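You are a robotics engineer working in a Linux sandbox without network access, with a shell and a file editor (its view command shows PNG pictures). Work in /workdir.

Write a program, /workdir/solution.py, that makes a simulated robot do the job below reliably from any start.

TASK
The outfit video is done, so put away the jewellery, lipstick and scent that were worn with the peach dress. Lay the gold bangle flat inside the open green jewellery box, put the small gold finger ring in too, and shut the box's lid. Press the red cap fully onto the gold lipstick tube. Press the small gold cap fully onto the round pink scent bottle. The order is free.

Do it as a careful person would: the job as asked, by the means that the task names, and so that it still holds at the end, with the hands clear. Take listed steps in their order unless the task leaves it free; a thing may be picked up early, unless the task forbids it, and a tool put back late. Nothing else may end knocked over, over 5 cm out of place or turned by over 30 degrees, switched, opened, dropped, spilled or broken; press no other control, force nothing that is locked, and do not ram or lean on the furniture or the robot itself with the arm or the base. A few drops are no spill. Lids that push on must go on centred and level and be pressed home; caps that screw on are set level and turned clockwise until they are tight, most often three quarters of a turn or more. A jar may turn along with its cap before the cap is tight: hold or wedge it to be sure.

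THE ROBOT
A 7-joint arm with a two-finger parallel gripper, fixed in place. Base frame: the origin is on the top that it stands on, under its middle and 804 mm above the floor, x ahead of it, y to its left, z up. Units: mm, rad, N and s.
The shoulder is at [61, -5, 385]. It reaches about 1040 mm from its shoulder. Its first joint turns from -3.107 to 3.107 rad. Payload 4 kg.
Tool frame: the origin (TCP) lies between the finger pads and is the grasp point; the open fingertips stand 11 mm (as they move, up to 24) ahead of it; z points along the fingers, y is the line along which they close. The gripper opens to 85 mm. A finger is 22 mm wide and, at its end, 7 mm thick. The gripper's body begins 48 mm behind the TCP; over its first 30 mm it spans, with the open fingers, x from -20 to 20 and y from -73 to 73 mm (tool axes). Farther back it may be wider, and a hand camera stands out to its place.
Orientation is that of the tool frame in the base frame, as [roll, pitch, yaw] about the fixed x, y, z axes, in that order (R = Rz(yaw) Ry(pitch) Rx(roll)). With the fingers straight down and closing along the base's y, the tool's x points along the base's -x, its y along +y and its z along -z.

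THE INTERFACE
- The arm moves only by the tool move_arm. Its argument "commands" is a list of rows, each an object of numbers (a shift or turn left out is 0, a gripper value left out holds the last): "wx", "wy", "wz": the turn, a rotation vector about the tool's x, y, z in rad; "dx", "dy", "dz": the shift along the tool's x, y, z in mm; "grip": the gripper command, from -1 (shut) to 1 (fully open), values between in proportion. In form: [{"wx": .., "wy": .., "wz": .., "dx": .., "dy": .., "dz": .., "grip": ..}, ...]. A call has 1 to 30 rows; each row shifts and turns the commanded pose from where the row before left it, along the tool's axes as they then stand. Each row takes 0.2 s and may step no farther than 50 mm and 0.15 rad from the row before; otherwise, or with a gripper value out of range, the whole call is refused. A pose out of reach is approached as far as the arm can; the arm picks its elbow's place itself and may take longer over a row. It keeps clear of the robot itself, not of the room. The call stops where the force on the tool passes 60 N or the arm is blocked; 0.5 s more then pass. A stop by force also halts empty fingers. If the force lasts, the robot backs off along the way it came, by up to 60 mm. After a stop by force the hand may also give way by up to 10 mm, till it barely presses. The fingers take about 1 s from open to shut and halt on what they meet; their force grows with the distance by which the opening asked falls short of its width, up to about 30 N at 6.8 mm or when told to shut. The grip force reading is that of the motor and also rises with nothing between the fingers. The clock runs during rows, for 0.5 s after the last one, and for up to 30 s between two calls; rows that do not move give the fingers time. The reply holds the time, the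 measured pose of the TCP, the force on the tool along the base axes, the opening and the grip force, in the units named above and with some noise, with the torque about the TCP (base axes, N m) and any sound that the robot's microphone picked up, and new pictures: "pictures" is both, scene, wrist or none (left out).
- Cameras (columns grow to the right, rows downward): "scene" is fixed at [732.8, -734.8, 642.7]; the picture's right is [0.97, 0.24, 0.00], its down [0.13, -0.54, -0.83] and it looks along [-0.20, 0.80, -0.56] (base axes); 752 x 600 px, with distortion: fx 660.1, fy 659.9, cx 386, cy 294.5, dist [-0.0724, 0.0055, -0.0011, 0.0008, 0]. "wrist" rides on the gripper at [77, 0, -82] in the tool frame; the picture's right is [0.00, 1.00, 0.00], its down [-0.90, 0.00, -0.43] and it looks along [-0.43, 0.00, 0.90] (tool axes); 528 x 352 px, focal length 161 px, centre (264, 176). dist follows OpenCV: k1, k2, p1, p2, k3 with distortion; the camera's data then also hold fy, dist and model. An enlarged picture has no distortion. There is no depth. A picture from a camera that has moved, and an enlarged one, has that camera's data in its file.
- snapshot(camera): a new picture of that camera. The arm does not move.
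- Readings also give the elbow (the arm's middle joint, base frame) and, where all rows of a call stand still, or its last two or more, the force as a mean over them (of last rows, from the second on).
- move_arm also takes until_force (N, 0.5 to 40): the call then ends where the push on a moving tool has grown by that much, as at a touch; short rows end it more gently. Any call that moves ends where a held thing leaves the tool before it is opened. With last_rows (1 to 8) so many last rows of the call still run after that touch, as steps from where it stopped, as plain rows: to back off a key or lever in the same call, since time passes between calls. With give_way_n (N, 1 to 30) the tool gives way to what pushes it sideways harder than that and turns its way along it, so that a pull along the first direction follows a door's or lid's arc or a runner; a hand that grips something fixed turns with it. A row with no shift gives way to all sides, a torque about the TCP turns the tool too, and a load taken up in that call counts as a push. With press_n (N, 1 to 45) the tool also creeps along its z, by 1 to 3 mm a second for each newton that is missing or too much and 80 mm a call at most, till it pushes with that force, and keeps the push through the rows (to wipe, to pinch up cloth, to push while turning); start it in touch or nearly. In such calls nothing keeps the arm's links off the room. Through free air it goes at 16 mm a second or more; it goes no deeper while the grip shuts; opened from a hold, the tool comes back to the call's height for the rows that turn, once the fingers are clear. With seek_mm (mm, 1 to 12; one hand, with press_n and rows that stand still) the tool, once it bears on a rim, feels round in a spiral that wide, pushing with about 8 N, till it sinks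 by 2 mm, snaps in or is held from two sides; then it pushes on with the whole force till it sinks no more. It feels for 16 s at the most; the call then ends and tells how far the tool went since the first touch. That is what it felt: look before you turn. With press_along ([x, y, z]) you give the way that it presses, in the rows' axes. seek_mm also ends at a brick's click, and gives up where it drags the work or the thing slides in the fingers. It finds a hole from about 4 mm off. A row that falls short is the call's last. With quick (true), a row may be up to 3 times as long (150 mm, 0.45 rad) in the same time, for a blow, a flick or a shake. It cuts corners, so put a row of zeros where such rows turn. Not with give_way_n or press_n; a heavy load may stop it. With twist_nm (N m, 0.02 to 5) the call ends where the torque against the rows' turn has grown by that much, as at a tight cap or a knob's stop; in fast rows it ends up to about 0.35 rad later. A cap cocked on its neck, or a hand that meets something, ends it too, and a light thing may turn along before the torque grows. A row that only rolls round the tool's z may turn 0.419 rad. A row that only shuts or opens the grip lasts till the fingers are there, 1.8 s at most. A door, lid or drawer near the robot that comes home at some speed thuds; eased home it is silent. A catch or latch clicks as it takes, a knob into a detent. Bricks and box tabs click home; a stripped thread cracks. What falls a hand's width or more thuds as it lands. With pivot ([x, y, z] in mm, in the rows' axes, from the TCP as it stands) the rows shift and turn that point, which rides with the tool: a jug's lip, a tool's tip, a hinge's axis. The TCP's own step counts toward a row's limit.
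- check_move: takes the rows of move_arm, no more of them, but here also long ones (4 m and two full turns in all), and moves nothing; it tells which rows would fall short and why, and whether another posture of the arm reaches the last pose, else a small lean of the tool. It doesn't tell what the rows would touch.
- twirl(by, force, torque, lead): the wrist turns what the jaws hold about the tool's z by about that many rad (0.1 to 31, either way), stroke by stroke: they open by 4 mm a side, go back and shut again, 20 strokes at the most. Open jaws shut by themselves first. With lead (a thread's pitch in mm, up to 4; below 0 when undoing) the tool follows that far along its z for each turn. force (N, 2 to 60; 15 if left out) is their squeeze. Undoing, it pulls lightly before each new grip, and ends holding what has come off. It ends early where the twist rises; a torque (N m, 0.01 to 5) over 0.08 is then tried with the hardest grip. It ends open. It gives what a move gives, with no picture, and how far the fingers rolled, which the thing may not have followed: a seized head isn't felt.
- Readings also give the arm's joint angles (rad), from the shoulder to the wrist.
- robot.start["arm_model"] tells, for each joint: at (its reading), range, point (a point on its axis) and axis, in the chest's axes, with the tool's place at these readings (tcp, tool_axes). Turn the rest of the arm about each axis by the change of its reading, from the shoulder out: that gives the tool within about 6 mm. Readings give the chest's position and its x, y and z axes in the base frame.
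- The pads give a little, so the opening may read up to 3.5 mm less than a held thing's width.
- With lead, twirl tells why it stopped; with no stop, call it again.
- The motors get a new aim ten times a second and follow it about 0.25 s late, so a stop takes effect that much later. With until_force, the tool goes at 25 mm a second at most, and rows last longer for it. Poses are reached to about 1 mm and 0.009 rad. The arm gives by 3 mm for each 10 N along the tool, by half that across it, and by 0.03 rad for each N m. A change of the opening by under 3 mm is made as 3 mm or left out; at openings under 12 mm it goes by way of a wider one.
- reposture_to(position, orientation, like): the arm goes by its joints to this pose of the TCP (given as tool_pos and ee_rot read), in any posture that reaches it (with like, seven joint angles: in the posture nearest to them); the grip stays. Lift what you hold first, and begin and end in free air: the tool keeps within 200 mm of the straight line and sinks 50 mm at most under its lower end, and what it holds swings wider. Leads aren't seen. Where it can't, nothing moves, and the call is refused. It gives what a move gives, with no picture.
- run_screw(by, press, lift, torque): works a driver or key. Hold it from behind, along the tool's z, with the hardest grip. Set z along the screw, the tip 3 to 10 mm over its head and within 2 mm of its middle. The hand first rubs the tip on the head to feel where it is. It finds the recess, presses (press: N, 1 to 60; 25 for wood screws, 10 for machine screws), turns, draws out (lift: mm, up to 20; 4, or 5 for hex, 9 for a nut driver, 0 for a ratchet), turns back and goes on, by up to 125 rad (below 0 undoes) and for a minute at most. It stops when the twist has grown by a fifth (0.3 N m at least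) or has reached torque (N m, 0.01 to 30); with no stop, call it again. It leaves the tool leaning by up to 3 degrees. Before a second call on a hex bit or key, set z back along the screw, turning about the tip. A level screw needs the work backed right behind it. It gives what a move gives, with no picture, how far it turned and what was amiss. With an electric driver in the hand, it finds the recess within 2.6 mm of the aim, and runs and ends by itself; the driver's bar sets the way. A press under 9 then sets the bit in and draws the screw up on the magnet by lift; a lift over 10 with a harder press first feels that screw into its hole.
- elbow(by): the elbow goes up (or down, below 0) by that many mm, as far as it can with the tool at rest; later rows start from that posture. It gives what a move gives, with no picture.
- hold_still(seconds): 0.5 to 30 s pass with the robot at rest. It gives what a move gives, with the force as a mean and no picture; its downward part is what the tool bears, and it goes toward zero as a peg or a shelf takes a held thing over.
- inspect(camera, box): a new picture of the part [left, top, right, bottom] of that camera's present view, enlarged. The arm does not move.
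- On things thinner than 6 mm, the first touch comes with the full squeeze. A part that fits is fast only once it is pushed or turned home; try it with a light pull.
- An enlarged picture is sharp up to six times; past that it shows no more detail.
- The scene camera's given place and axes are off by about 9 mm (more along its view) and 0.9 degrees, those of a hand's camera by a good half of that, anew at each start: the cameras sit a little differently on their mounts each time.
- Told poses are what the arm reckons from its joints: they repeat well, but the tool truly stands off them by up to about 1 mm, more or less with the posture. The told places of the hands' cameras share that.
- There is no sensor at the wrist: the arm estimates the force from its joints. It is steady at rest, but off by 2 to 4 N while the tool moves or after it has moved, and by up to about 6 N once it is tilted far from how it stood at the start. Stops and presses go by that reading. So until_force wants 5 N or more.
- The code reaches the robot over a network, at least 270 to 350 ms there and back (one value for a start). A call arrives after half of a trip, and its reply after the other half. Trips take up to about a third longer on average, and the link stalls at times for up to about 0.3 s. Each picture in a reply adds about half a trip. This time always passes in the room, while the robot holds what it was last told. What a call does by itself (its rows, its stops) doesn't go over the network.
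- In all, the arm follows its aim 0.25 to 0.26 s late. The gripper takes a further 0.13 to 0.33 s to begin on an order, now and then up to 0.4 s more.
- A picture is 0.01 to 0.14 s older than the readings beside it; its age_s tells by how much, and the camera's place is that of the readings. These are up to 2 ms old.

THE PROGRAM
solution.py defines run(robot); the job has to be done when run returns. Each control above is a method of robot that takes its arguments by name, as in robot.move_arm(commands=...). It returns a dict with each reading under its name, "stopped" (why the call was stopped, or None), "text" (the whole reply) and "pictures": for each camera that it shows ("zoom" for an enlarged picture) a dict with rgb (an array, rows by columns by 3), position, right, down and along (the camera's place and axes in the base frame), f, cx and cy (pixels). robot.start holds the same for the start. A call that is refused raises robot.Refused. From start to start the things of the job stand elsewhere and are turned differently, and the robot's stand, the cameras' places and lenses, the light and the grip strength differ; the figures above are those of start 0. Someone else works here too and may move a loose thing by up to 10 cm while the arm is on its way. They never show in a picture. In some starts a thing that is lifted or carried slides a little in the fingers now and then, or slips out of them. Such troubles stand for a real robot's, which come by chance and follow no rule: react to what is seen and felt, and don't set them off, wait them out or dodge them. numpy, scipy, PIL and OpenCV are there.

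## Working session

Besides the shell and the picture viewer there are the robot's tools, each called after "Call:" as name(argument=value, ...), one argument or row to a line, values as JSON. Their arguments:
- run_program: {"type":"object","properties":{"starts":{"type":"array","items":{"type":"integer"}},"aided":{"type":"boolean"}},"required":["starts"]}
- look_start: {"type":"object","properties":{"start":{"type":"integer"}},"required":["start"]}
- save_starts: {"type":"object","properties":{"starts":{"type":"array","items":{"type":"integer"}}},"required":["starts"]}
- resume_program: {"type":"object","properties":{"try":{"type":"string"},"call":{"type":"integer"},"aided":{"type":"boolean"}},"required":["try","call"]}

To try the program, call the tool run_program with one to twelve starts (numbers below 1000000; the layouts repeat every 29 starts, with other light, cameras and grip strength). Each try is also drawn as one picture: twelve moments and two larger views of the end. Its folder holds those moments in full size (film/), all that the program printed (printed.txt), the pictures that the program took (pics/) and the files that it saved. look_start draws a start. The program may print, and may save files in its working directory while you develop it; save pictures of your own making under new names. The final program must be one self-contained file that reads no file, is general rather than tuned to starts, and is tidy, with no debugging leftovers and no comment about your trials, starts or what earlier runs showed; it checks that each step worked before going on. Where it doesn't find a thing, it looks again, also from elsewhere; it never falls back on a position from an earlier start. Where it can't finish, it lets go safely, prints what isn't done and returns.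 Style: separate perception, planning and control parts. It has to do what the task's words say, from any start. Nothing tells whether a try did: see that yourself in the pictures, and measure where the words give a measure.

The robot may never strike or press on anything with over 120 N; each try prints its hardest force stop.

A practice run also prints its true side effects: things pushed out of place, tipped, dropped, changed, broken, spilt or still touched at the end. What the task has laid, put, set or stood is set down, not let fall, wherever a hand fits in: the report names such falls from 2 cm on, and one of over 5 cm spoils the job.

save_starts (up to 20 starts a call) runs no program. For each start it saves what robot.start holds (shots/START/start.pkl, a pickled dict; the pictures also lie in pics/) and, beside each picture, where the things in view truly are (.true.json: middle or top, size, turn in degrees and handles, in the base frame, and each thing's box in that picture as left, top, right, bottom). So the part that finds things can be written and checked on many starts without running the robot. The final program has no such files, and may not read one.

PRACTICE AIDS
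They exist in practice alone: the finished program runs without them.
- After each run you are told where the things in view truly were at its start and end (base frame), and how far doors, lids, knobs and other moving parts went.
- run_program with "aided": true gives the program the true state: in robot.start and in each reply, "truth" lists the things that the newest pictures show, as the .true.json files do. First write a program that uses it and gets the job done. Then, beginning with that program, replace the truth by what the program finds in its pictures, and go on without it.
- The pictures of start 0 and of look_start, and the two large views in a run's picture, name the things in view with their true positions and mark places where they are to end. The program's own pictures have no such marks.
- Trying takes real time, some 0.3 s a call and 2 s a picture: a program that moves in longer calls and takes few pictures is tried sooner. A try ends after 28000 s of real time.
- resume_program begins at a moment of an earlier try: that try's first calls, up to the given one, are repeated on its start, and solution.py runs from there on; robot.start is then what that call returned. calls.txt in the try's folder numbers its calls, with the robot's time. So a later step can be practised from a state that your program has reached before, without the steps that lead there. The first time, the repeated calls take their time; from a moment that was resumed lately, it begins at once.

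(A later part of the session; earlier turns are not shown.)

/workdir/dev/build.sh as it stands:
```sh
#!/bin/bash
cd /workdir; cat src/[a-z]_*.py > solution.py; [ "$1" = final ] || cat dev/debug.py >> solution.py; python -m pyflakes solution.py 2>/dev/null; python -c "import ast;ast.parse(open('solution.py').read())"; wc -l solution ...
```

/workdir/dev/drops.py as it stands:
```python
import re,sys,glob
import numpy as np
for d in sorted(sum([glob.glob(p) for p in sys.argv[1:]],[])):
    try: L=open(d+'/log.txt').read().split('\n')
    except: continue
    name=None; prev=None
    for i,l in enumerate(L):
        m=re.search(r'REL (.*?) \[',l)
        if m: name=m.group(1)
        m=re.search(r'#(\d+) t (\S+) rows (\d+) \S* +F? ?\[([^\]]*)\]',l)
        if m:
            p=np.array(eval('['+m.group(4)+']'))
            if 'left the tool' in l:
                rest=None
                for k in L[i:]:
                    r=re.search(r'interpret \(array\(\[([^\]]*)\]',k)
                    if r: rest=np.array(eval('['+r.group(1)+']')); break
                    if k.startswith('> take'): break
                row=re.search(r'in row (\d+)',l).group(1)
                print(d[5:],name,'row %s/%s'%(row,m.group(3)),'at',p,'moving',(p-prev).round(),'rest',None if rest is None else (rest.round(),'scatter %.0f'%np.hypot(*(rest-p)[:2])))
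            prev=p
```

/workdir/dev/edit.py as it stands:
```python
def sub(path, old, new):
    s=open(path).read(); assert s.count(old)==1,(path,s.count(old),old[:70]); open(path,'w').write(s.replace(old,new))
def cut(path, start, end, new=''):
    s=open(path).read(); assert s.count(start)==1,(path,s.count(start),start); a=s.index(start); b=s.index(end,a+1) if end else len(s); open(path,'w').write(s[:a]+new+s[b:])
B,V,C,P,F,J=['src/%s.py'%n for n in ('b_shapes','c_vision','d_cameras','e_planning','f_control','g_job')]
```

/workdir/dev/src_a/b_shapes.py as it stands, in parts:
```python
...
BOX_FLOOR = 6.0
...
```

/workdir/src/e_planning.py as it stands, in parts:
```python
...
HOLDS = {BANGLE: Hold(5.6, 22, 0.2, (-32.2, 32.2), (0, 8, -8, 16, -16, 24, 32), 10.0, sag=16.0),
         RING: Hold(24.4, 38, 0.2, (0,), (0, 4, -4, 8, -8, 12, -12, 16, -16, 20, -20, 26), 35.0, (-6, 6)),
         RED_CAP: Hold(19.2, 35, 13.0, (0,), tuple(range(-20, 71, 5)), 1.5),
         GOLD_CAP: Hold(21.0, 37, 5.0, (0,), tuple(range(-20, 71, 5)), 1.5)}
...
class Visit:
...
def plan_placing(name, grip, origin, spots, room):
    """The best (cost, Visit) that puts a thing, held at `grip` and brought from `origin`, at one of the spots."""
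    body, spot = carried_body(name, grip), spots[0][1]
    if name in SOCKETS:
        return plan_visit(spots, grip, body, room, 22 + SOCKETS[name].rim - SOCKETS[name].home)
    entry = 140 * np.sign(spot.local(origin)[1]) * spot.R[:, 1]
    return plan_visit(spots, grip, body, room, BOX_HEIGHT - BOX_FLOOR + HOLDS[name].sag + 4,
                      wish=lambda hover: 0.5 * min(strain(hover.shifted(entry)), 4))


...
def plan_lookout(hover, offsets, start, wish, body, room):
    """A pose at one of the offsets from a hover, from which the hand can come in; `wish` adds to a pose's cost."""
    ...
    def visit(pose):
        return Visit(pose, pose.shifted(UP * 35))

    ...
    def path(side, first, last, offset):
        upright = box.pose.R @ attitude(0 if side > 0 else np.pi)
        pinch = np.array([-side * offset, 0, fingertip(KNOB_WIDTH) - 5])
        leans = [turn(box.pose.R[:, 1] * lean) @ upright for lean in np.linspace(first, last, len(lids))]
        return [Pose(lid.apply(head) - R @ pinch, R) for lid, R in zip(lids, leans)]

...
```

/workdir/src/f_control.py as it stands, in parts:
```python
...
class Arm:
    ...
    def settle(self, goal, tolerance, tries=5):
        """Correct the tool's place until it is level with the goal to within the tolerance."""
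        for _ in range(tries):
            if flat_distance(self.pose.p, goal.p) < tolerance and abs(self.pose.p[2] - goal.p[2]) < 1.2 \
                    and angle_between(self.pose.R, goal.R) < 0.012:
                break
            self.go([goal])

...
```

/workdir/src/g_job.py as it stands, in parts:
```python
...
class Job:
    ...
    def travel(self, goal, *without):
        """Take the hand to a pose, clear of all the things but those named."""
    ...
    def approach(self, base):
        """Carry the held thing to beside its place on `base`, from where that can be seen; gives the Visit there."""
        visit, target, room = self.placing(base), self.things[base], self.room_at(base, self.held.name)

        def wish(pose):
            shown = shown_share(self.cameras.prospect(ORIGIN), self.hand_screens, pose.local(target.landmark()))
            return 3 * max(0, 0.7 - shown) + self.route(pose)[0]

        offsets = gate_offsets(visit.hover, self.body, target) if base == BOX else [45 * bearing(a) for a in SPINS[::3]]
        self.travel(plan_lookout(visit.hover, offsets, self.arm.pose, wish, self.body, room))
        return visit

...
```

```bash
cd /workdir && awk '/> bring ring/{f=1} f{print} /> is_stowed ring/{if(f) exit}' runs/046_start307/log.txt | grep -v "watch\|detect" | tail -22 | cut -c1-190
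```

```text
   #115 t 224.8 rows 5   [594.6, -296.4, 105.1] [3.136, 0.007, 1.307] f [0.0, 0.1, -0.6] w 38.4 q [-0.6  1.  -0.2  1.2  0.2  0.9  1.7]  
   #116 fit ring 2 sup 1.00 [ 573.2  -255.37   -5.59] moved [-0.45 -0.16 -1.31] rot [0. 0. 0.]  ERR [ 0.2  -0.37 -1.69] tilt 0
   #117 t 227.4 rows 5   [573.0, -255.2, 39.1] [-3.138, -0.002, 1.307] f [-0.4, 0.2, -0.4] w 38.4 q [-0.6  1.1 -0.2  1.4  0.2  0.7  1.6]  
> sees_in_place #118 cpu 31
   #119 fit ring 1 sup 1.00 [ 573.29 -255.21   -4.42] moved [ 0.1   0.16 -0.14] rot [0. 0. 0.]  ERR [ 0.29 -0.21 -0.52] tilt 0
   #120 t 231.0 rows 6  F [573.9, -255.4, 18.9] [3.138, 0.0, 1.307] f [-1.3, 0.7, 1.2] w 38.8 q [-0.5  1.1 -0.2  1.4  0.2  0.7  1.6]  stopped in row 6: the force on the tool changed by as mu
   #121 t 232.6 rows 1 g=-1.00  [574.1, -255.5, 20.0] [3.138, 0.0, 1.307] f [-2.2, 0.6, 1.8] w 24.8 q [-0.5  1.1 -0.2  1.4  0.2  0.7  1.6]  
   #123 fit ring 1 sup 0.86 [-1.01  0.72 24.14] moved [0.   0.79 0.  ] rot [0. 0. 0.]  INHAND
   #123 fit ring 1 sup 0.99 [-1.04  0.62 24.62] moved [-0.02 -0.09  0.48] rot [ 0.1  -0.47 -0.68]  INHAND
   #124 REL ring [ 0.03  0.02 21.7 ] believed [-1.01  0.72 22.24] tilt 0 
   #124 t 234.9 rows 1   [571.9, -255.0, 36.7] [3.138, 0.0, 1.307] f [0.0, 0.0, -1.0] w 24.8 q [-0.6  1.1 -0.2  1.4  0.2  0.7  1.6]  
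   #126 t 261.2 rows 27   [505.6, 182.2, 76.3] [3.14, -0.003, 2.105] f [0.2, -1.0, -0.3] w 24.8 q [ 0.2  0.9 -0.2  1.7  0.4  0.6  1.4]  
> sees_in_place #126 cpu 51
   #127 fit jewellery box 1 sup 0.81 [564.49 119.66  -4.2 ] moved [ 1.13 -1.03  0.08] rot [ 0.    0.   -0.16] lid 99.9 ERR [ 1.49 -0.34 -0.2 ] tilt 0
   #128 fit ring 1 sup 0.99 [-1.04  0.72 24.57] moved [-0.01  0.11 -0.05] rot [ 0.25  0.47 -0.43]  INHAND
   #129 t 264.7 rows 6   [572.4, 127.8, 72.8] [3.136, -0.001, 2.096] f [0.0, -0.4, -0.5] w 24.8 q [ 0.1  1.  -0.3  1.6  0.4  0.7  1.6]  
> set_down #129 cpu 51
   #130 t 267.8 rows 12  F [572.8, 128.3, 25.8] [3.141, 0.003, 2.103] f [-0.6, 1.0, -0.3] w 24.8 q [ 0.1  1.1 -0.3  1.5  0.4  0.6  1.5]  stopped in row 11: the force on the tool changed by a
   #131 t 268.9 rows 1   [572.9, 128.3, 27.1] [3.141, 0.003, 2.103] f [0.2, 0.7, -0.5] w 24.8 q [ 0.1  1.1 -0.3  1.5  0.4  0.6  1.5]  
   #132 t 270.4 rows 1 g=-0.23  [572.9, 128.3, 27.0] [3.141, 0.003, 2.103] f [0.2, 0.7, -0.7] w 33.6 q [ 0.1  1.1 -0.3  1.5  0.4  0.6  1.5]  
   #133 t 271.9 rows 3   [572.3, 127.6, 74.3] [3.14, 0.003, 2.103] f [0.6, 0.3, -1.7] w 33.6 q [ 0.1  1.  -0.3  1.6  0.4  0.7  1.6]  
> is_stowed ring #133 cpu 51
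```

```bash
cd /workdir && python dev/drops.py "runs/02[3-9]_*" "runs/03*" "runs/04*" | awk '{n=$2; if($3=="cap")n=n" cap"; c[n]++} END{for(k in c)print k,c[k]}'; python dev/drops.py "runs/02[3-9]_*" "runs/03*" "runs/04*" | grep " bangle " | cut -c1-200; grep -l "> lay_again" runs/*/log.txt | tr '\n' ' '; echo; grep -h "REL bangle" runs/03*/log.txt runs/04*/log.txt | awk '{print $(NF-1), $NF}' | sort | uniq -c | sort -rn | head -20
```

```text
red cap 7
gold cap 4
ring 39
runs/025_start103/log.txt runs/029_start142/log.txt runs/042_start177/log.txt runs/042_start193/log.txt 
     23 tilt 0
      8 tilt 1
      7 1 SLID
      4 0 SLID
      3 8 SLID
      2 4 SLID
      1 tilt 8
      1 7 SLID
      1 6 SLID
      1 5 SLID
```

```bash
cd /workdir && python - <<'EOF'
import sys; sys.path.insert(0,'dev')
from edit import *
sub(J,'''        self.travel(plan_lookout(visit.hover, offsets, self.arm.pose, wish, self.body, room))
''','''        lookout = plan_lookout(visit.hover, offsets, self.arm.pose, wish, self.body, room)
        self.travel(lookout)
        self.arm.settle(lookout, 3.0, 2)
''')
sub(P,'BOX_HEIGHT - BOX_FLOOR + HOLDS[name].sag + 4,','BOX_HEIGHT - BOX_FLOOR + HOLDS[name].sag + 3.5,')
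EOF
dev/build.sh; grep -A4 "> lay_again" runs/042_start193/log.txt runs/042_start177/log.txt | cut -c1-150
```

```text
2244 solution.py
runs/042_start193/log.txt:> lay_again #173 cpu 106
runs/042_start193/log.txt-> is_stowed ring #173 cpu 106
runs/042_start193/log.txt-   #174 watch jewellery box here 0.73 off 5 there 0.73 off 5 
runs/042_start193/log.txt-   #174 watch scent bottle here 0.58 off 5 there 0.58 off 5 
runs/042_start193/log.txt-   #174 watch lipstick here 0.58 off 2 there 0.58 off 2 
--
runs/042_start177/log.txt:> lay_again #136 cpu 22
runs/042_start177/log.txt-> is_stowed ring #136 cpu 23
runs/042_start177/log.txt-   #137 watch jewellery box here 0.68 off 6 there 0.68 off 6 
runs/042_start177/log.txt-   #137 watch scent bottle here 0.72 off 10 there 0.72 off 10 
runs/042_start177/log.txt-   #137 watch lipstick here 0.65 off 2 there 0.65 off 2 
```

Call:
run_program(
  starts=[312,313,314,315,316,317,318,319,320,321,322,323],
  aided=true,
)

```text
start 312: the program ran to its end; ended at 509 s after 307 calls; force stops 0; side effects: none; picture: runs/048_start312/film.png
truly, at the start (base frame, mm): bangle middle [735.0, -199.0, 3.0], turned 35.0 degrees; jewellery box top [511.0, -35.0, 6.0], turned -21.0 degrees; ring middle [438.0, -141.0, 2.0], turned 64.0 degrees; jewellery box middle [511.0, -35.0, 25.0], turned -21.0 degrees; jewellery box lid middle [575.0, -60.0, 109.0], turned to 100.0 degrees (shut 0.0, open 100.0); red lipstick middle [348.0, 14.0, 32.0], turned 3.0 degrees; rose scent bottle middle [889.0, -484.0, 35.0], turned 74.0 degrees; red lipstick cap middle [311.0, 141.0, 20.0], turned 135.0 degrees; polish dauber middle [354.0, -170.0, 37.0], turned 135.0 degrees
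truly, at the end (base frame, mm): jewellery box middle [513.0, -37.0, 25.0], turned -21.0 degrees; jewellery box lid middle [509.0, -36.0, 56.0], turned to -0.0 degrees (shut 0.0, open 100.0); red lipstick middle [348.0, 14.0, 32.0], turned 3.0 degrees; rose scent bottle middle [889.0, -485.0, 35.0], turned 74.0 degrees; rose scent cap middle [889.0, -485.0, 67.0], turned 121.0 degrees; right yoke tassel cord middle [733.0, -696.0, 5.0]; right neck tassel cord middle [700.0, -764.0, 5.0]; left neck tassel cord middle [663.0, -787.0, 5.0]; left yoke tassel cord middle [599.0, -823.0, 5.0]
truly, parts that move: jewellery box lid turns from 0 (shut) to 100 (open) degrees: 100 at the start, 0 to 100 on the way, -0 at the end; fourth bench drawer slides from 0 (shut) to 340 (open) mm: 0 at the start, 0 to 0 on the way, 0 at the end; third bench drawer slides from 0 (shut) to 340 (open) mm: -0 at the start, -0 to -0 on the way, -0 at the end
All done.

start 313: the program ran to its end; ended at 597 s after 364 calls; force stops 0; side effects: none; picture: runs/048_start313/film.png
truly, at the start (base frame, mm): bangle middle [800.0, -108.0, -1.0], turned 161.0 degrees; jewellery box top [560.0, 62.0, 2.0], turned 147.0 degrees; ring middle [713.0, -23.0, -2.0], turned 84.0 degrees; jewellery box middle [560.0, 62.0, 21.0], turned 147.0 degrees; jewellery box lid middle [502.0, 100.0, 105.0], turned to 100.0 degrees (shut 0.0, open 100.0); red lipstick middle [448.0, 258.0, 28.0], turned 34.0 degrees; rose scent bottle middle [648.0, -187.0, 31.0], turned 137.0 degrees; red lipstick cap middle [346.0, 247.0, 16.0], turned 135.0 degrees; polish dauber middle [389.0, -64.0, 33.0], turned 135.0 degrees
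truly, at the end (base frame, mm): jewellery box middle [587.0, 46.0, 21.0], turned 147.0 degrees; jewellery box lid middle [591.0, 44.0, 52.0], turned to -0.0 degrees (shut 0.0, open 100.0); red lipstick middle [447.0, 258.0, 28.0], turned 34.0 degrees; rose scent bottle middle [648.0, -188.0, 31.0], turned 137.0 degrees; rose scent cap middle [648.0, -188.0, 63.0], turned 62.0 degrees; polish lid middle [445.0, -134.0, 11.0], turned 135.0 degrees; polish dauber middle [389.0, -64.0, 33.0], turned 135.0 degrees; polish tin middle [445.0, -134.0, 4.0], turned 135.0 degrees; shoe brush middle [336.0, -159.0, 16.0], turned 140.0 degrees; boot lace end middle [244.0, -377.0, 177.0]
truly, parts that move: jewellery box lid turns from 0 (shut) to 100 (open) degrees: 100 at the start, -0 to 100 on the way, -0 at the end; third bench drawer slides from 0 (shut) to 340 (open) mm: -0 at the start, -0 to -0 on the way, -0 at the end
Setback: the arm stopped in row 5: the held thing left the tool; the commanded pose is now the measured one.
All done.

start 314: the program ran to its end; ended at 485 s after 305 calls; force stops 0; side effects: none; picture: runs/048_start314/film.png
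truly, at the start (base frame, mm): bangle middle [778.0, -151.0, -1.0], turned -95.0 degrees; jewellery box top [520.0, 51.0, 2.0], turned 19.0 degrees; ring middle [664.0, -43.0, -2.0], turned 59.0 degrees; jewellery box middle [520.0, 51.0, 21.0], turned 19.0 degrees; jewellery box lid middle [586.0, 73.0, 105.0], turned to 100.0 degrees (shut 0.0, open 100.0); red lipstick middle [460.0, 219.0, 28.0], turned -91.0 degrees; rose scent bottle middle [856.0, -320.0, 31.0], turned 18.0 degrees; polish dauber middle [354.0, -99.0, 33.0], turned 135.0 degrees; polish lid middle [410.0, -170.0, 11.0], turned 135.0 degrees; polish tin middle [410.0, -170.0, 4.0], turned 135.0 degrees; shoe brush middle [301.0, -194.0, 16.0], turned 140.0 degrees
truly, at the end (base frame, mm): jewellery box middle [524.0, 53.0, 21.0], turned 18.0 degrees; jewellery box lid middle [520.0, 52.0, 52.0], turned to -0.0 degrees (shut 0.0, open 100.0); rose scent bottle middle [856.0, -320.0, 31.0], turned 18.0 degrees; rose scent cap middle [856.0, -320.0, 63.0], turned 119.0 degrees; right yoke tassel cord middle [733.0, -626.0, 1.0]; right neck tassel cord middle [700.0, -694.0, 1.0]; polish lid middle [410.0, -170.0, 11.0], turned 135.0 degrees; polish tin middle [410.0, -170.0, 4.0], turned 135.0 degrees; left neck tassel cord middle [663.0, -716.0, 1.0]
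truly, parts that move: jewellery box lid turns from 0 (shut) to 100 (open) degrees: 100 at the start, -0 to 100 on the way, -0 at the end; third bench drawer slides from 0 (shut) to 340 (open) mm: -0 at the start, -0 to -0 on the way, -0 at the end; fourth bench drawer slides from 0 (shut) to 340 (open) mm: 0 at the start, 0 to 0 on the way, 0 at the end
All done.

start 315: the program ran to its end; ended at 546 s after 337 calls; force stops 0; side effects: none; picture: runs/048_start315/film.png
truly, at the start (base frame, mm): bangle middle [635.0, -76.0, -1.0], turned 65.0 degrees; jewellery box top [452.0, -5.0, 2.0], turned -131.0 degrees; ring middle [595.0, -1.0, -2.0], turned -88.0 degrees; jewellery box middle [452.0, -5.0, 21.0], turned -131.0 degrees; jewellery box lid middle [406.0, -57.0, 105.0], turned to 100.0 degrees (shut 0.0, open 100.0); red lipstick middle [520.0, 81.0, 28.0], turned -147.0 degrees; rose scent bottle middle [617.0, -213.0, 31.0], turned 29.0 degrees; red lipstick cap middle [311.0, 212.0, 16.0], turned 135.0 degrees; polish dauber middle [354.0, -99.0, 33.0], turned 135.0 degrees
truly, at the end (base frame, mm): jewellery box middle [451.0, -6.0, 21.0], turned -132.0 degrees; jewellery box lid middle [454.0, -3.0, 52.0], turned to -0.0 degrees (shut 0.0, open 100.0); red lipstick middle [520.0, 81.0, 28.0], turned -146.0 degrees; rose scent bottle middle [618.0, -211.0, 31.0], turned 29.0 degrees; rose scent cap middle [618.0, -211.0, 63.0], turned 40.0 degrees; polish lid middle [410.0, -170.0, 11.0], turned 135.0 degrees; polish tin middle [410.0, -170.0, 4.0], turned 135.0 degrees; red lipstick cap middle [520.0, 81.0, 45.0], turned 94.0 degrees; polish dauber middle [354.0, -99.0, 33.0], turned 135.0 degrees; shoe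 brush middle [301.0, -194.0, 16.0], turned 140.0 degrees
truly, parts that move: jewellery box lid turns from 0 (shut) to 100 (open) degrees: 100 at the start, 0 to 100 on the way, -0 at the end; third bench drawer slides from 0 (shut) to 340 (open) mm: -0 at the start, -0 to -0 on the way, -0 at the end
Setback: the arm stopped in row 5: the held thing left the tool; the commanded pose is now the measured one.
All done.

start 316: the program ran to its end; ended at 746 s after 478 calls; force stops 0; side effects: none; picture: runs/048_start316/film.png
truly, at the start (base frame, mm): bangle middle [612.0, 2.0, -1.0], turned -47.0 degrees; jewellery box top [467.0, -11.0, 2.0], turned -133.0 degrees; ring middle [504.0, 93.0, -2.0], turned -38.0 degrees; jewellery box middle [467.0, -11.0, 21.0], turned -133.0 degrees; jewellery box lid middle [419.0, -62.0, 105.0], turned to 100.0 degrees (shut 0.0, open 100.0); red lipstick middle [447.0, 198.0, 28.0], turned -162.0 degrees; rose scent bottle middle [919.0, -303.0, 31.0], turned -116.0 degrees; red lipstick cap middle [311.0, 212.0, 16.0], turned 135.0 degrees
truly, at the end (base frame, mm): jewellery box middle [466.0, -13.0, 21.0], turned -133.0 degrees; jewellery box lid middle [469.0, -10.0, 52.0], turned to -0.0 degrees (shut 0.0, open 100.0); red lipstick middle [448.0, 198.0, 28.0], turned -162.0 degrees; rose scent bottle middle [919.0, -303.0, 31.0], turned -117.0 degrees; polish dauber middle [354.0, -99.0, 33.0], turned 135.0 degrees; polish lid middle [410.0, -170.0, 11.0], turned 135.0 degrees; polish tin middle [410.0, -170.0, 4.0], turned 135.0 degrees; shoe brush middle [301.0, -194.0, 16.0], turned 140.0 degrees; red lipstick cap middle [448.0, 198.0, 45.0], turned 135.0 degrees; third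 bench drawer middle [481.0, -67.0, -131.0], slid to -0.0 (shut 0.0, open 340.0); boot lace end middle [135.0, -331.0, 177.0]; boot lace end middle [154.0, -357.0, 177.0]
truly, parts that move: jewellery box lid turns from 0 (shut) to 100 (open) degrees: 100 at the start, -0 to 100 on the way, -0 at the end; second bench drawer slides from 0 (shut) to 340 (open) mm: 0 at the start, 0 to 0 on the way, 0 at the end; fourth bench drawer slides from 0 (shut) to 340 (open) mm: 0 at the start, 0 to 0 on the way, 0 at the end; third bench drawer slides from 0 (shut) to 340 (open) mm: -0 at the start, -0 to -0 on the way, -0 at the end
Setback: the arm stopped in row 3: the held thing left the tool; the commanded pose is now the measured one.
Setback: the arm stopped in row 12: the held thing left the tool; the commanded pose is now the measured one.
Setback: the arm stopped in row 5: the held thing left the tool; the commanded pose is now the measured one.
Setback: the arm stopped in row 8: the held thing left the tool; the commanded pose is now the measured one.
Setback: the arm stopped in row 13: the held thing left the tool; the commanded pose is now the measured one.
All done.

start 317: the program ran to its end; ended at 531 s after 353 calls; force stops 0; side effects: none; picture: runs/048_start317/film.png
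truly, at the start (base frame, mm): bangle middle [788.0, -87.0, -1.0], turned -142.0 degrees; jewellery box top [525.0, 33.0, 2.0], turned 152.0 degrees; ring middle [675.0, 4.0, -2.0], turned -170.0 degrees; jewellery box middle [525.0, 33.0, 21.0], turned 152.0 degrees; jewellery box lid middle [463.0, 65.0, 105.0], turned to 100.0 degrees (shut 0.0, open 100.0); red lipstick middle [474.0, 188.0, 28.0], turned 77.0 degrees; rose scent bottle middle [846.0, -317.0, 31.0], turned 5.0 degrees; boot lace end middle [280.0, -412.0, 177.0]; polish lid middle [481.0, -170.0, 11.0], turned 135.0 degrees; boot lace end middle [224.0, -357.0, 177.0]; boot lace end middle [205.0, -331.0, 177.0]; polish tin middle [481.0, -170.0, 4.0], turned 135.0 degrees; shoe brush middle [371.0, -194.0, 16.0], turned 140.0 degrees; polish dauber middle [424.0, -99.0, 33.0], turned 135.0 degrees; boot lace end middle [150.0, -275.0, 177.0]; laced boot middle [263.0, -377.0, 114.0], turned -135.0 degrees
truly, at the end (base frame, mm): jewellery box middle [523.0, 33.0, 21.0], turned 152.0 degrees; jewellery box lid middle [526.0, 32.0, 52.0], turned to -0.0 degrees (shut 0.0, open 100.0); red lipstick middle [473.0, 188.0, 28.0], turned 77.0 degrees; rose scent bottle middle [863.0, -223.0, 31.0], turned 3.0 degrees; rose scent cap middle [912.0, -233.0, 7.0], turned 135.0 degrees; polish lid middle [481.0, -170.0, 11.0], turned 135.0 degrees; polish tin middle [481.0, -170.0, 4.0], turned 135.0 degrees; polish dauber middle [424.0, -99.0, 33.0], turned 135.0 degrees
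truly, parts that move: jewellery box lid turns from 0 (shut) to 100 (open) degrees: 100 at the start, -0 to 100 on the way, -0 at the end; second bench drawer slides from 0 (shut) to 340 (open) mm: 0 at the start, 0 to 0 on the way, 0 at the end; third bench drawer slides from 0 (shut) to 340 (open) mm: -0 at the start, -0 to -0 on the way, -0 at the end; fourth bench drawer slides from 0 (shut) to 340 (open) mm: 0 at the start, 0 to 0 on the way, 0 at the end
Setback: the fingers met something above the gold cap.
Setback: the hand cannot take the gold cap as it lies.
Setback: the hand cannot take the gold cap as it lies.
Setback: the hand cannot take the gold cap as it lies.
Setback: the hand cannot take the gold cap as it lies.
Setback: the hand cannot take the gold cap as it lies.
Setback: the hand cannot take the gold cap as it lies.
Setback: the hand cannot take the gold cap as it lies.
Setback: the hand cannot take the gold cap as it lies.
Setback: the hand cannot take the gold cap as it lies.
Setback: the hand cannot take the gold cap as it lies.
Setback: the hand cannot take the gold cap as it lies.
Not done: the scent is not capped.

start 318: the program ran to its end; ended at 509 s after 317 calls; force stops 0; side effects: none; picture: runs/048_start318/film.png
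truly, at the start (base frame, mm): bangle middle [672.0, -175.0, -1.0], turned -77.0 degrees; jewellery box top [383.0, 66.0, 2.0], turned 6.0 degrees; ring middle [665.0, -57.0, -2.0], turned -58.0 degrees; jewellery box middle [383.0, 66.0, 21.0], turned 6.0 degrees; jewellery box lid middle [452.0, 73.0, 105.0], turned to 100.0 degrees (shut 0.0, open 100.0); red lipstick middle [339.0, 279.0, 28.0], turned 150.0 degrees; rose scent bottle middle [757.0, -330.0, 31.0], turned 165.0 degrees; polish dauber middle [354.0, -99.0, 33.0], turned 135.0 degrees; polish lid middle [410.0, -170.0, 11.0], turned 135.0 degrees; polish tin middle [410.0, -170.0, 4.0], turned 135.0 degrees; red lipstick cap middle [311.0, 212.0, 16.0], turned 135.0 degrees; shoe brush middle [301.0, -194.0, 16.0], turned 140.0 degrees; third bench drawer middle [481.0, -67.0, -131.0], slid to -0.0 (shut 0.0, open 340.0)
truly, at the end (base frame, mm): jewellery box middle [386.0, 66.0, 21.0], turned 6.0 degrees; jewellery box lid middle [382.0, 66.0, 52.0], turned to -0.0 degrees (shut 0.0, open 100.0); red lipstick middle [339.0, 279.0, 28.0], turned 150.0 degrees; rose scent bottle middle [757.0, -329.0, 31.0], turned 166.0 degrees; rose scent cap middle [757.0, -329.0, 63.0], turned 123.0 degrees; polish lid middle [410.0, -170.0, 11.0], turned 135.0 degrees; right yoke tassel cord middle [733.0, -626.0, 1.0]; second bench drawer middle [838.0, -424.0, -131.0], slid to 0.0 (shut 0.0, open 340.0); polish tin middle [410.0, -170.0, 4.0], turned 135.0 degrees; right neck tassel cord middle [700.0, -694.0, 1.0]; polish dauber middle [354.0, -99.0, 33.0], turned 135.0 degrees; left neck tassel cord middle [663.0, -716.0, 1.0]; shoe brush middle [301.0, -194.0, 16.0], turned 140.0 degrees; third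 bench drawer middle [481.0, -67.0, -131.0], slid to -0.0 (shut 0.0, open 340.0)
truly, parts that move: jewellery box lid turns from 0 (shut) to 100 (open) degrees: 100 at the start, -0 to 100 on the way, -0 at the end; third bench drawer slides from 0 (shut) to 340 (open) mm: -0 at the start, -0 to -0 on the way, -0 at the end; second bench drawer slides from 0 (shut) to 340 (open) mm: 0 at the start, 0 to 0 on the way, 0 at the end; fourth bench drawer slides from 0 (shut) to 340 (open) mm: 0 at the start, 0 to 0 on the way, 0 at the end
All done.

start 319: the program ran to its end; ended at 512 s after 330 calls; force stops 0; side effects: none; picture: runs/048_start319/film.png
truly, at the start (base frame, mm): bangle middle [687.0, -231.0, -1.0], turned -5.0 degrees; jewellery box top [503.0, 96.0, 2.0], turned 60.0 degrees; ring middle [634.0, -17.0, -2.0], turned 100.0 degrees; jewellery box middle [503.0, 96.0, 21.0], turned 60.0 degrees; jewellery box lid middle [539.0, 156.0, 105.0], turned to 100.0 degrees (shut 0.0, open 100.0); red lipstick middle [321.0, 288.0, 28.0], turned -140.0 degrees; rose scent bottle middle [798.0, -158.0, 31.0], turned 97.0 degrees; red lipstick cap middle [311.0, 212.0, 16.0], turned 135.0 degrees
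truly, at the end (base frame, mm): jewellery box middle [503.0, 96.0, 21.0], turned 60.0 degrees; jewellery box lid middle [501.0, 93.0, 52.0], turned to -0.0 degrees (shut 0.0, open 100.0); red lipstick middle [321.0, 289.0, 28.0], turned -140.0 degrees; rose scent bottle middle [747.0, -136.0, 31.0], turned 98.0 degrees; rose scent cap middle [747.0, -136.0, 63.0], turned 166.0 degrees; polish lid middle [410.0, -170.0, 11.0], turned 135.0 degrees; polish tin middle [410.0, -170.0, 4.0], turned 135.0 degrees; polish dauber middle [354.0, -99.0, 33.0], turned 135.0 degrees; shoe brush middle [301.0, -194.0, 16.0], turned 140.0 degrees
truly, parts that move: jewellery box lid turns from 0 (shut) to 100 (open) degrees: 100 at the start, -0 to 100 on the way, -0 at the end; third bench drawer slides from 0 (shut) to 340 (open) mm: -0 at the start, -0 to -0 on the way, -0 at the end
Setback: the scent bottle has been moved.
All done.

start 320: the program ran to its end; ended at 445 s after 300 calls; force stops 0; side effects: none; picture: runs/048_start320/film.png
truly, at the start (base frame, mm): bangle middle [536.0, 410.0, -1.0], turned -122.0 degrees; jewellery box top [333.0, 341.0, 2.0], turned -122.0 degrees; ring middle [484.0, 188.0, -2.0], turned 117.0 degrees; jewellery box middle [333.0, 341.0, 21.0], turned -122.0 degrees; jewellery box lid middle [296.0, 282.0, 105.0], turned to 100.0 degrees (shut 0.0, open 100.0); red lipstick middle [291.0, 190.0, 28.0], turned 135.0 degrees; rose scent bottle middle [830.0, 419.0, 31.0], turned -76.0 degrees; polish dauber middle [270.0, 130.0, 33.0], turned 180.0 degrees; red lipstick cap middle [20.0, 320.0, 16.0], turned 180.0 degrees; polish lid middle [360.0, 120.0, 11.0], turned 180.0 degrees; polish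 tin middle [360.0, 120.0, 4.0], turned 180.0 degrees; shoe brush middle [300.0, 25.0, 16.0], turned -175.0 degrees
truly, at the end (base frame, mm): jewellery box middle [332.0, 339.0, 21.0], turned -122.0 degrees; jewellery box lid middle [334.0, 342.0, 52.0], turned to -0.0 degrees (shut 0.0, open 100.0); red lipstick middle [290.0, 190.0, 28.0], turned 136.0 degrees; rose scent bottle middle [831.0, 419.0, 31.0], turned -75.0 degrees; rose scent cap middle [831.0, 419.0, 63.0], turned -134.0 degrees; right yoke tassel cord middle [911.0, 25.0, 1.0]; right neck tassel cord middle [935.0, -46.0, 1.0]
truly, parts that move: jewellery box lid turns from 0 (shut) to 100 (open) degrees: 100 at the start, -0 to 100 on the way, -0 at the end; third bench drawer slides from 0 (shut) to 340 (open) mm: -0 at the start, -0 to -0 on the way, -0 at the end
All done.

start 321: the program ran to its end; ended at 488 s after 324 calls; force stops 0; side effects: none; picture: runs/048_start321/film.png
truly, at the start (base frame, mm): bangle middle [572.0, 360.0, -1.0], turned 118.0 degrees; jewellery box top [336.0, 370.0, 2.0], turned 123.0 degrees; ring middle [515.0, 241.0, -2.0], turned 119.0 degrees; jewellery box middle [336.0, 370.0, 21.0], turned 123.0 degrees; jewellery box lid middle [298.0, 428.0, 105.0], turned to 100.0 degrees (shut 0.0, open 100.0); red lipstick middle [158.0, 281.0, 28.0], turned -177.0 degrees; rose scent bottle middle [727.0, 418.0, 31.0], turned -114.0 degrees; polish lid middle [460.0, 120.0, 11.0], turned 180.0 degrees; polish tin middle [460.0, 120.0, 4.0], turned 180.0 degrees; shoe brush middle [400.0, 25.0, 16.0], turned -175.0 degrees; boot lace end middle [489.0, -194.0, 177.0]; polish dauber middle [370.0, 130.0, 33.0], turned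 180.0 degrees; boot lace end middle [411.0, -194.0, 177.0]; boot lace end middle [379.0, -189.0, 177.0]; laced boot middle [453.0, -181.0, 114.0], turned -90.0 degrees; laced boot middle [337.0, -176.0, 114.0], turned -90.0 degrees
truly, at the end (base frame, mm): jewellery box middle [336.0, 371.0, 21.0], turned 123.0 degrees; jewellery box lid middle [338.0, 368.0, 52.0], turned to -0.0 degrees (shut 0.0, open 100.0); red lipstick middle [159.0, 281.0, 28.0], turned -177.0 degrees; rose scent bottle middle [632.0, 407.0, 31.0], turned -111.0 degrees; rose scent cap middle [632.0, 407.0, 63.0], turned 136.0 degrees; polish lid middle [460.0, 120.0, 11.0], turned 180.0 degrees; polish tin middle [460.0, 120.0, 4.0], turned 180.0 degrees; third bench drawer middle [438.0, 242.0, -131.0], slid to -0.0 (shut 0.0, open 340.0); polish dauber middle [370.0, 130.0, 33.0], turned 180.0 degrees; red lipstick cap middle [159.0, 281.0, 45.0], turned 165.0 degrees; shoe brush middle [400.0, 25.0, 16.0], turned -175.0 degrees
truly, parts that move: jewellery box lid turns from 0 (shut) to 100 (open) degrees: 100 at the start, -0 to 100 on the way, -0 at the end; third bench drawer slides from 0 (shut) to 340 (open) mm: -0 at the start, -0 to -0 on the way, -0 at the end; fourth bench drawer slides from 0 (shut) to 340 (open) mm: 0 at the start, 0 to 0 on the way, 0 at the end; second bench drawer slides from 0 (shut) to 340 (open) mm: 0 at the start, 0 to 0 on the way, 0 at the end
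Setback: the scent bottle has been moved.
All done.

start 322: the program ran to its end; ended at 510 s after 320 calls; force stops 0; side effects: none; picture: runs/048_start322/film.png
truly, at the start (base frame, mm): bangle middle [600.0, -209.0, -1.0], turned 110.0 degrees; jewellery box top [394.0, 52.0, 2.0], turned 105.0 degrees; ring middle [529.0, 23.0, -2.0], turned -54.0 degrees; jewellery box middle [394.0, 52.0, 21.0], turned 105.0 degrees; jewellery box lid middle [376.0, 119.0, 105.0], turned to 100.0 degrees (shut 0.0, open 100.0); red lipstick middle [293.0, 221.0, 28.0], turned 133.0 degrees; rose scent bottle middle [914.0, -327.0, 31.0], turned -179.0 degrees; red lipstick cap middle [240.0, 212.0, 16.0], turned 135.0 degrees
truly, at the end (base frame, mm): jewellery box middle [393.0, 53.0, 21.0], turned 105.0 degrees; jewellery box lid middle [394.0, 50.0, 52.0], turned to -0.0 degrees (shut 0.0, open 100.0); red lipstick middle [293.0, 222.0, 28.0], turned 133.0 degrees; rose scent bottle middle [915.0, -328.0, 31.0], turned -179.0 degrees; rose scent cap middle [915.0, -328.0, 63.0], turned -166.0 degrees; second bench drawer middle [767.0, -424.0, -131.0], slid to 0.0 (shut 0.0, open 340.0); right yoke tassel cord middle [662.0, -626.0, 1.0]; right neck tassel cord middle [629.0, -694.0, 1.0]
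truly, parts that move: jewellery box lid turns from 0 (shut) to 100 (open) degrees: 100 at the start, -0 to 100 on the way, -0 at the end; second bench drawer slides from 0 (shut) to 340 (open) mm: 0 at the start, 0 to 0 on the way, 0 at the end; third bench drawer slides from 0 (shut) to 340 (open) mm: -0 at the start, -0 to -0 on the way, -0 at the end; fourth bench drawer slides from 0 (shut) to 340 (open) mm: 0 at the start, 0 to 0 on the way, 0 at the end
All done.

start 323: the program ran to its end; ended at 453 s after 306 calls; force stops 0; side effects: none; picture: runs/048_start323/film.png
truly, at the start (base frame, mm): bangle middle [805.0, -76.0, -1.0], turned 124.0 degrees; jewellery box top [645.0, -100.0, 2.0], turned -138.0 degrees; ring middle [705.0, -19.0, -2.0], turned 168.0 degrees; jewellery box middle [645.0, -100.0, 21.0], turned -138.0 degrees; jewellery box lid middle [593.0, -147.0, 105.0], turned to 100.0 degrees (shut 0.0, open 100.0); red lipstick middle [297.0, 250.0, 28.0], turned 95.0 degrees; rose scent bottle middle [873.0, -308.0, 31.0], turned 80.0 degrees; red lipstick cap middle [346.0, 247.0, 16.0], turned 135.0 degrees; polish dauber middle [389.0, -64.0, 33.0], turned 135.0 degrees; polish lid middle [445.0, -134.0, 11.0], turned 135.0 degrees; polish tin middle [445.0, -134.0, 4.0], turned 135.0 degrees; shoe brush middle [336.0, -159.0, 16.0], turned 140.0 degrees
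truly, at the end (base frame, mm): jewellery box middle [643.0, -102.0, 21.0], turned -138.0 degrees; jewellery box lid middle [645.0, -99.0, 52.0], turned to -0.0 degrees (shut 0.0, open 100.0); red lipstick middle [297.0, 250.0, 28.0], turned 95.0 degrees; rose scent bottle middle [872.0, -309.0, 31.0], turned 80.0 degrees; rose scent cap middle [872.0, -309.0, 63.0], turned 114.0 degrees; second bench drawer middle [873.0, -389.0, -131.0], slid to 0.0 (shut 0.0, open 340.0); right yoke tassel cord middle [768.0, -590.0, 1.0]; right neck tassel cord middle [735.0, -658.0, 1.0]; left neck tassel cord middle [698.0, -681.0, 1.0]; polish lid middle [445.0, -134.0, 11.0], turned 135.0 degrees; polish tin middle [445.0, -134.0, 4.0], turned 135.0 degrees; left yoke tassel cord middle [635.0, -717.0, 1.0]
truly, parts that move: jewellery box lid turns from 0 (shut) to 100 (open) degrees: 100 at the start, -0 to 100 on the way, -0 at the end; second bench drawer slides from 0 (shut) to 340 (open) mm: 0 at the start, 0 to 0 on the way, 0 at the end; fourth bench drawer slides from 0 (shut) to 340 (open) mm: 0 at the start, 0 to 0 on the way, 0 at the end; third bench drawer slides from 0 (shut) to 340 (open) mm: -0 at the start, -0 to -0 on the way, -0 at the end
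All done.
```

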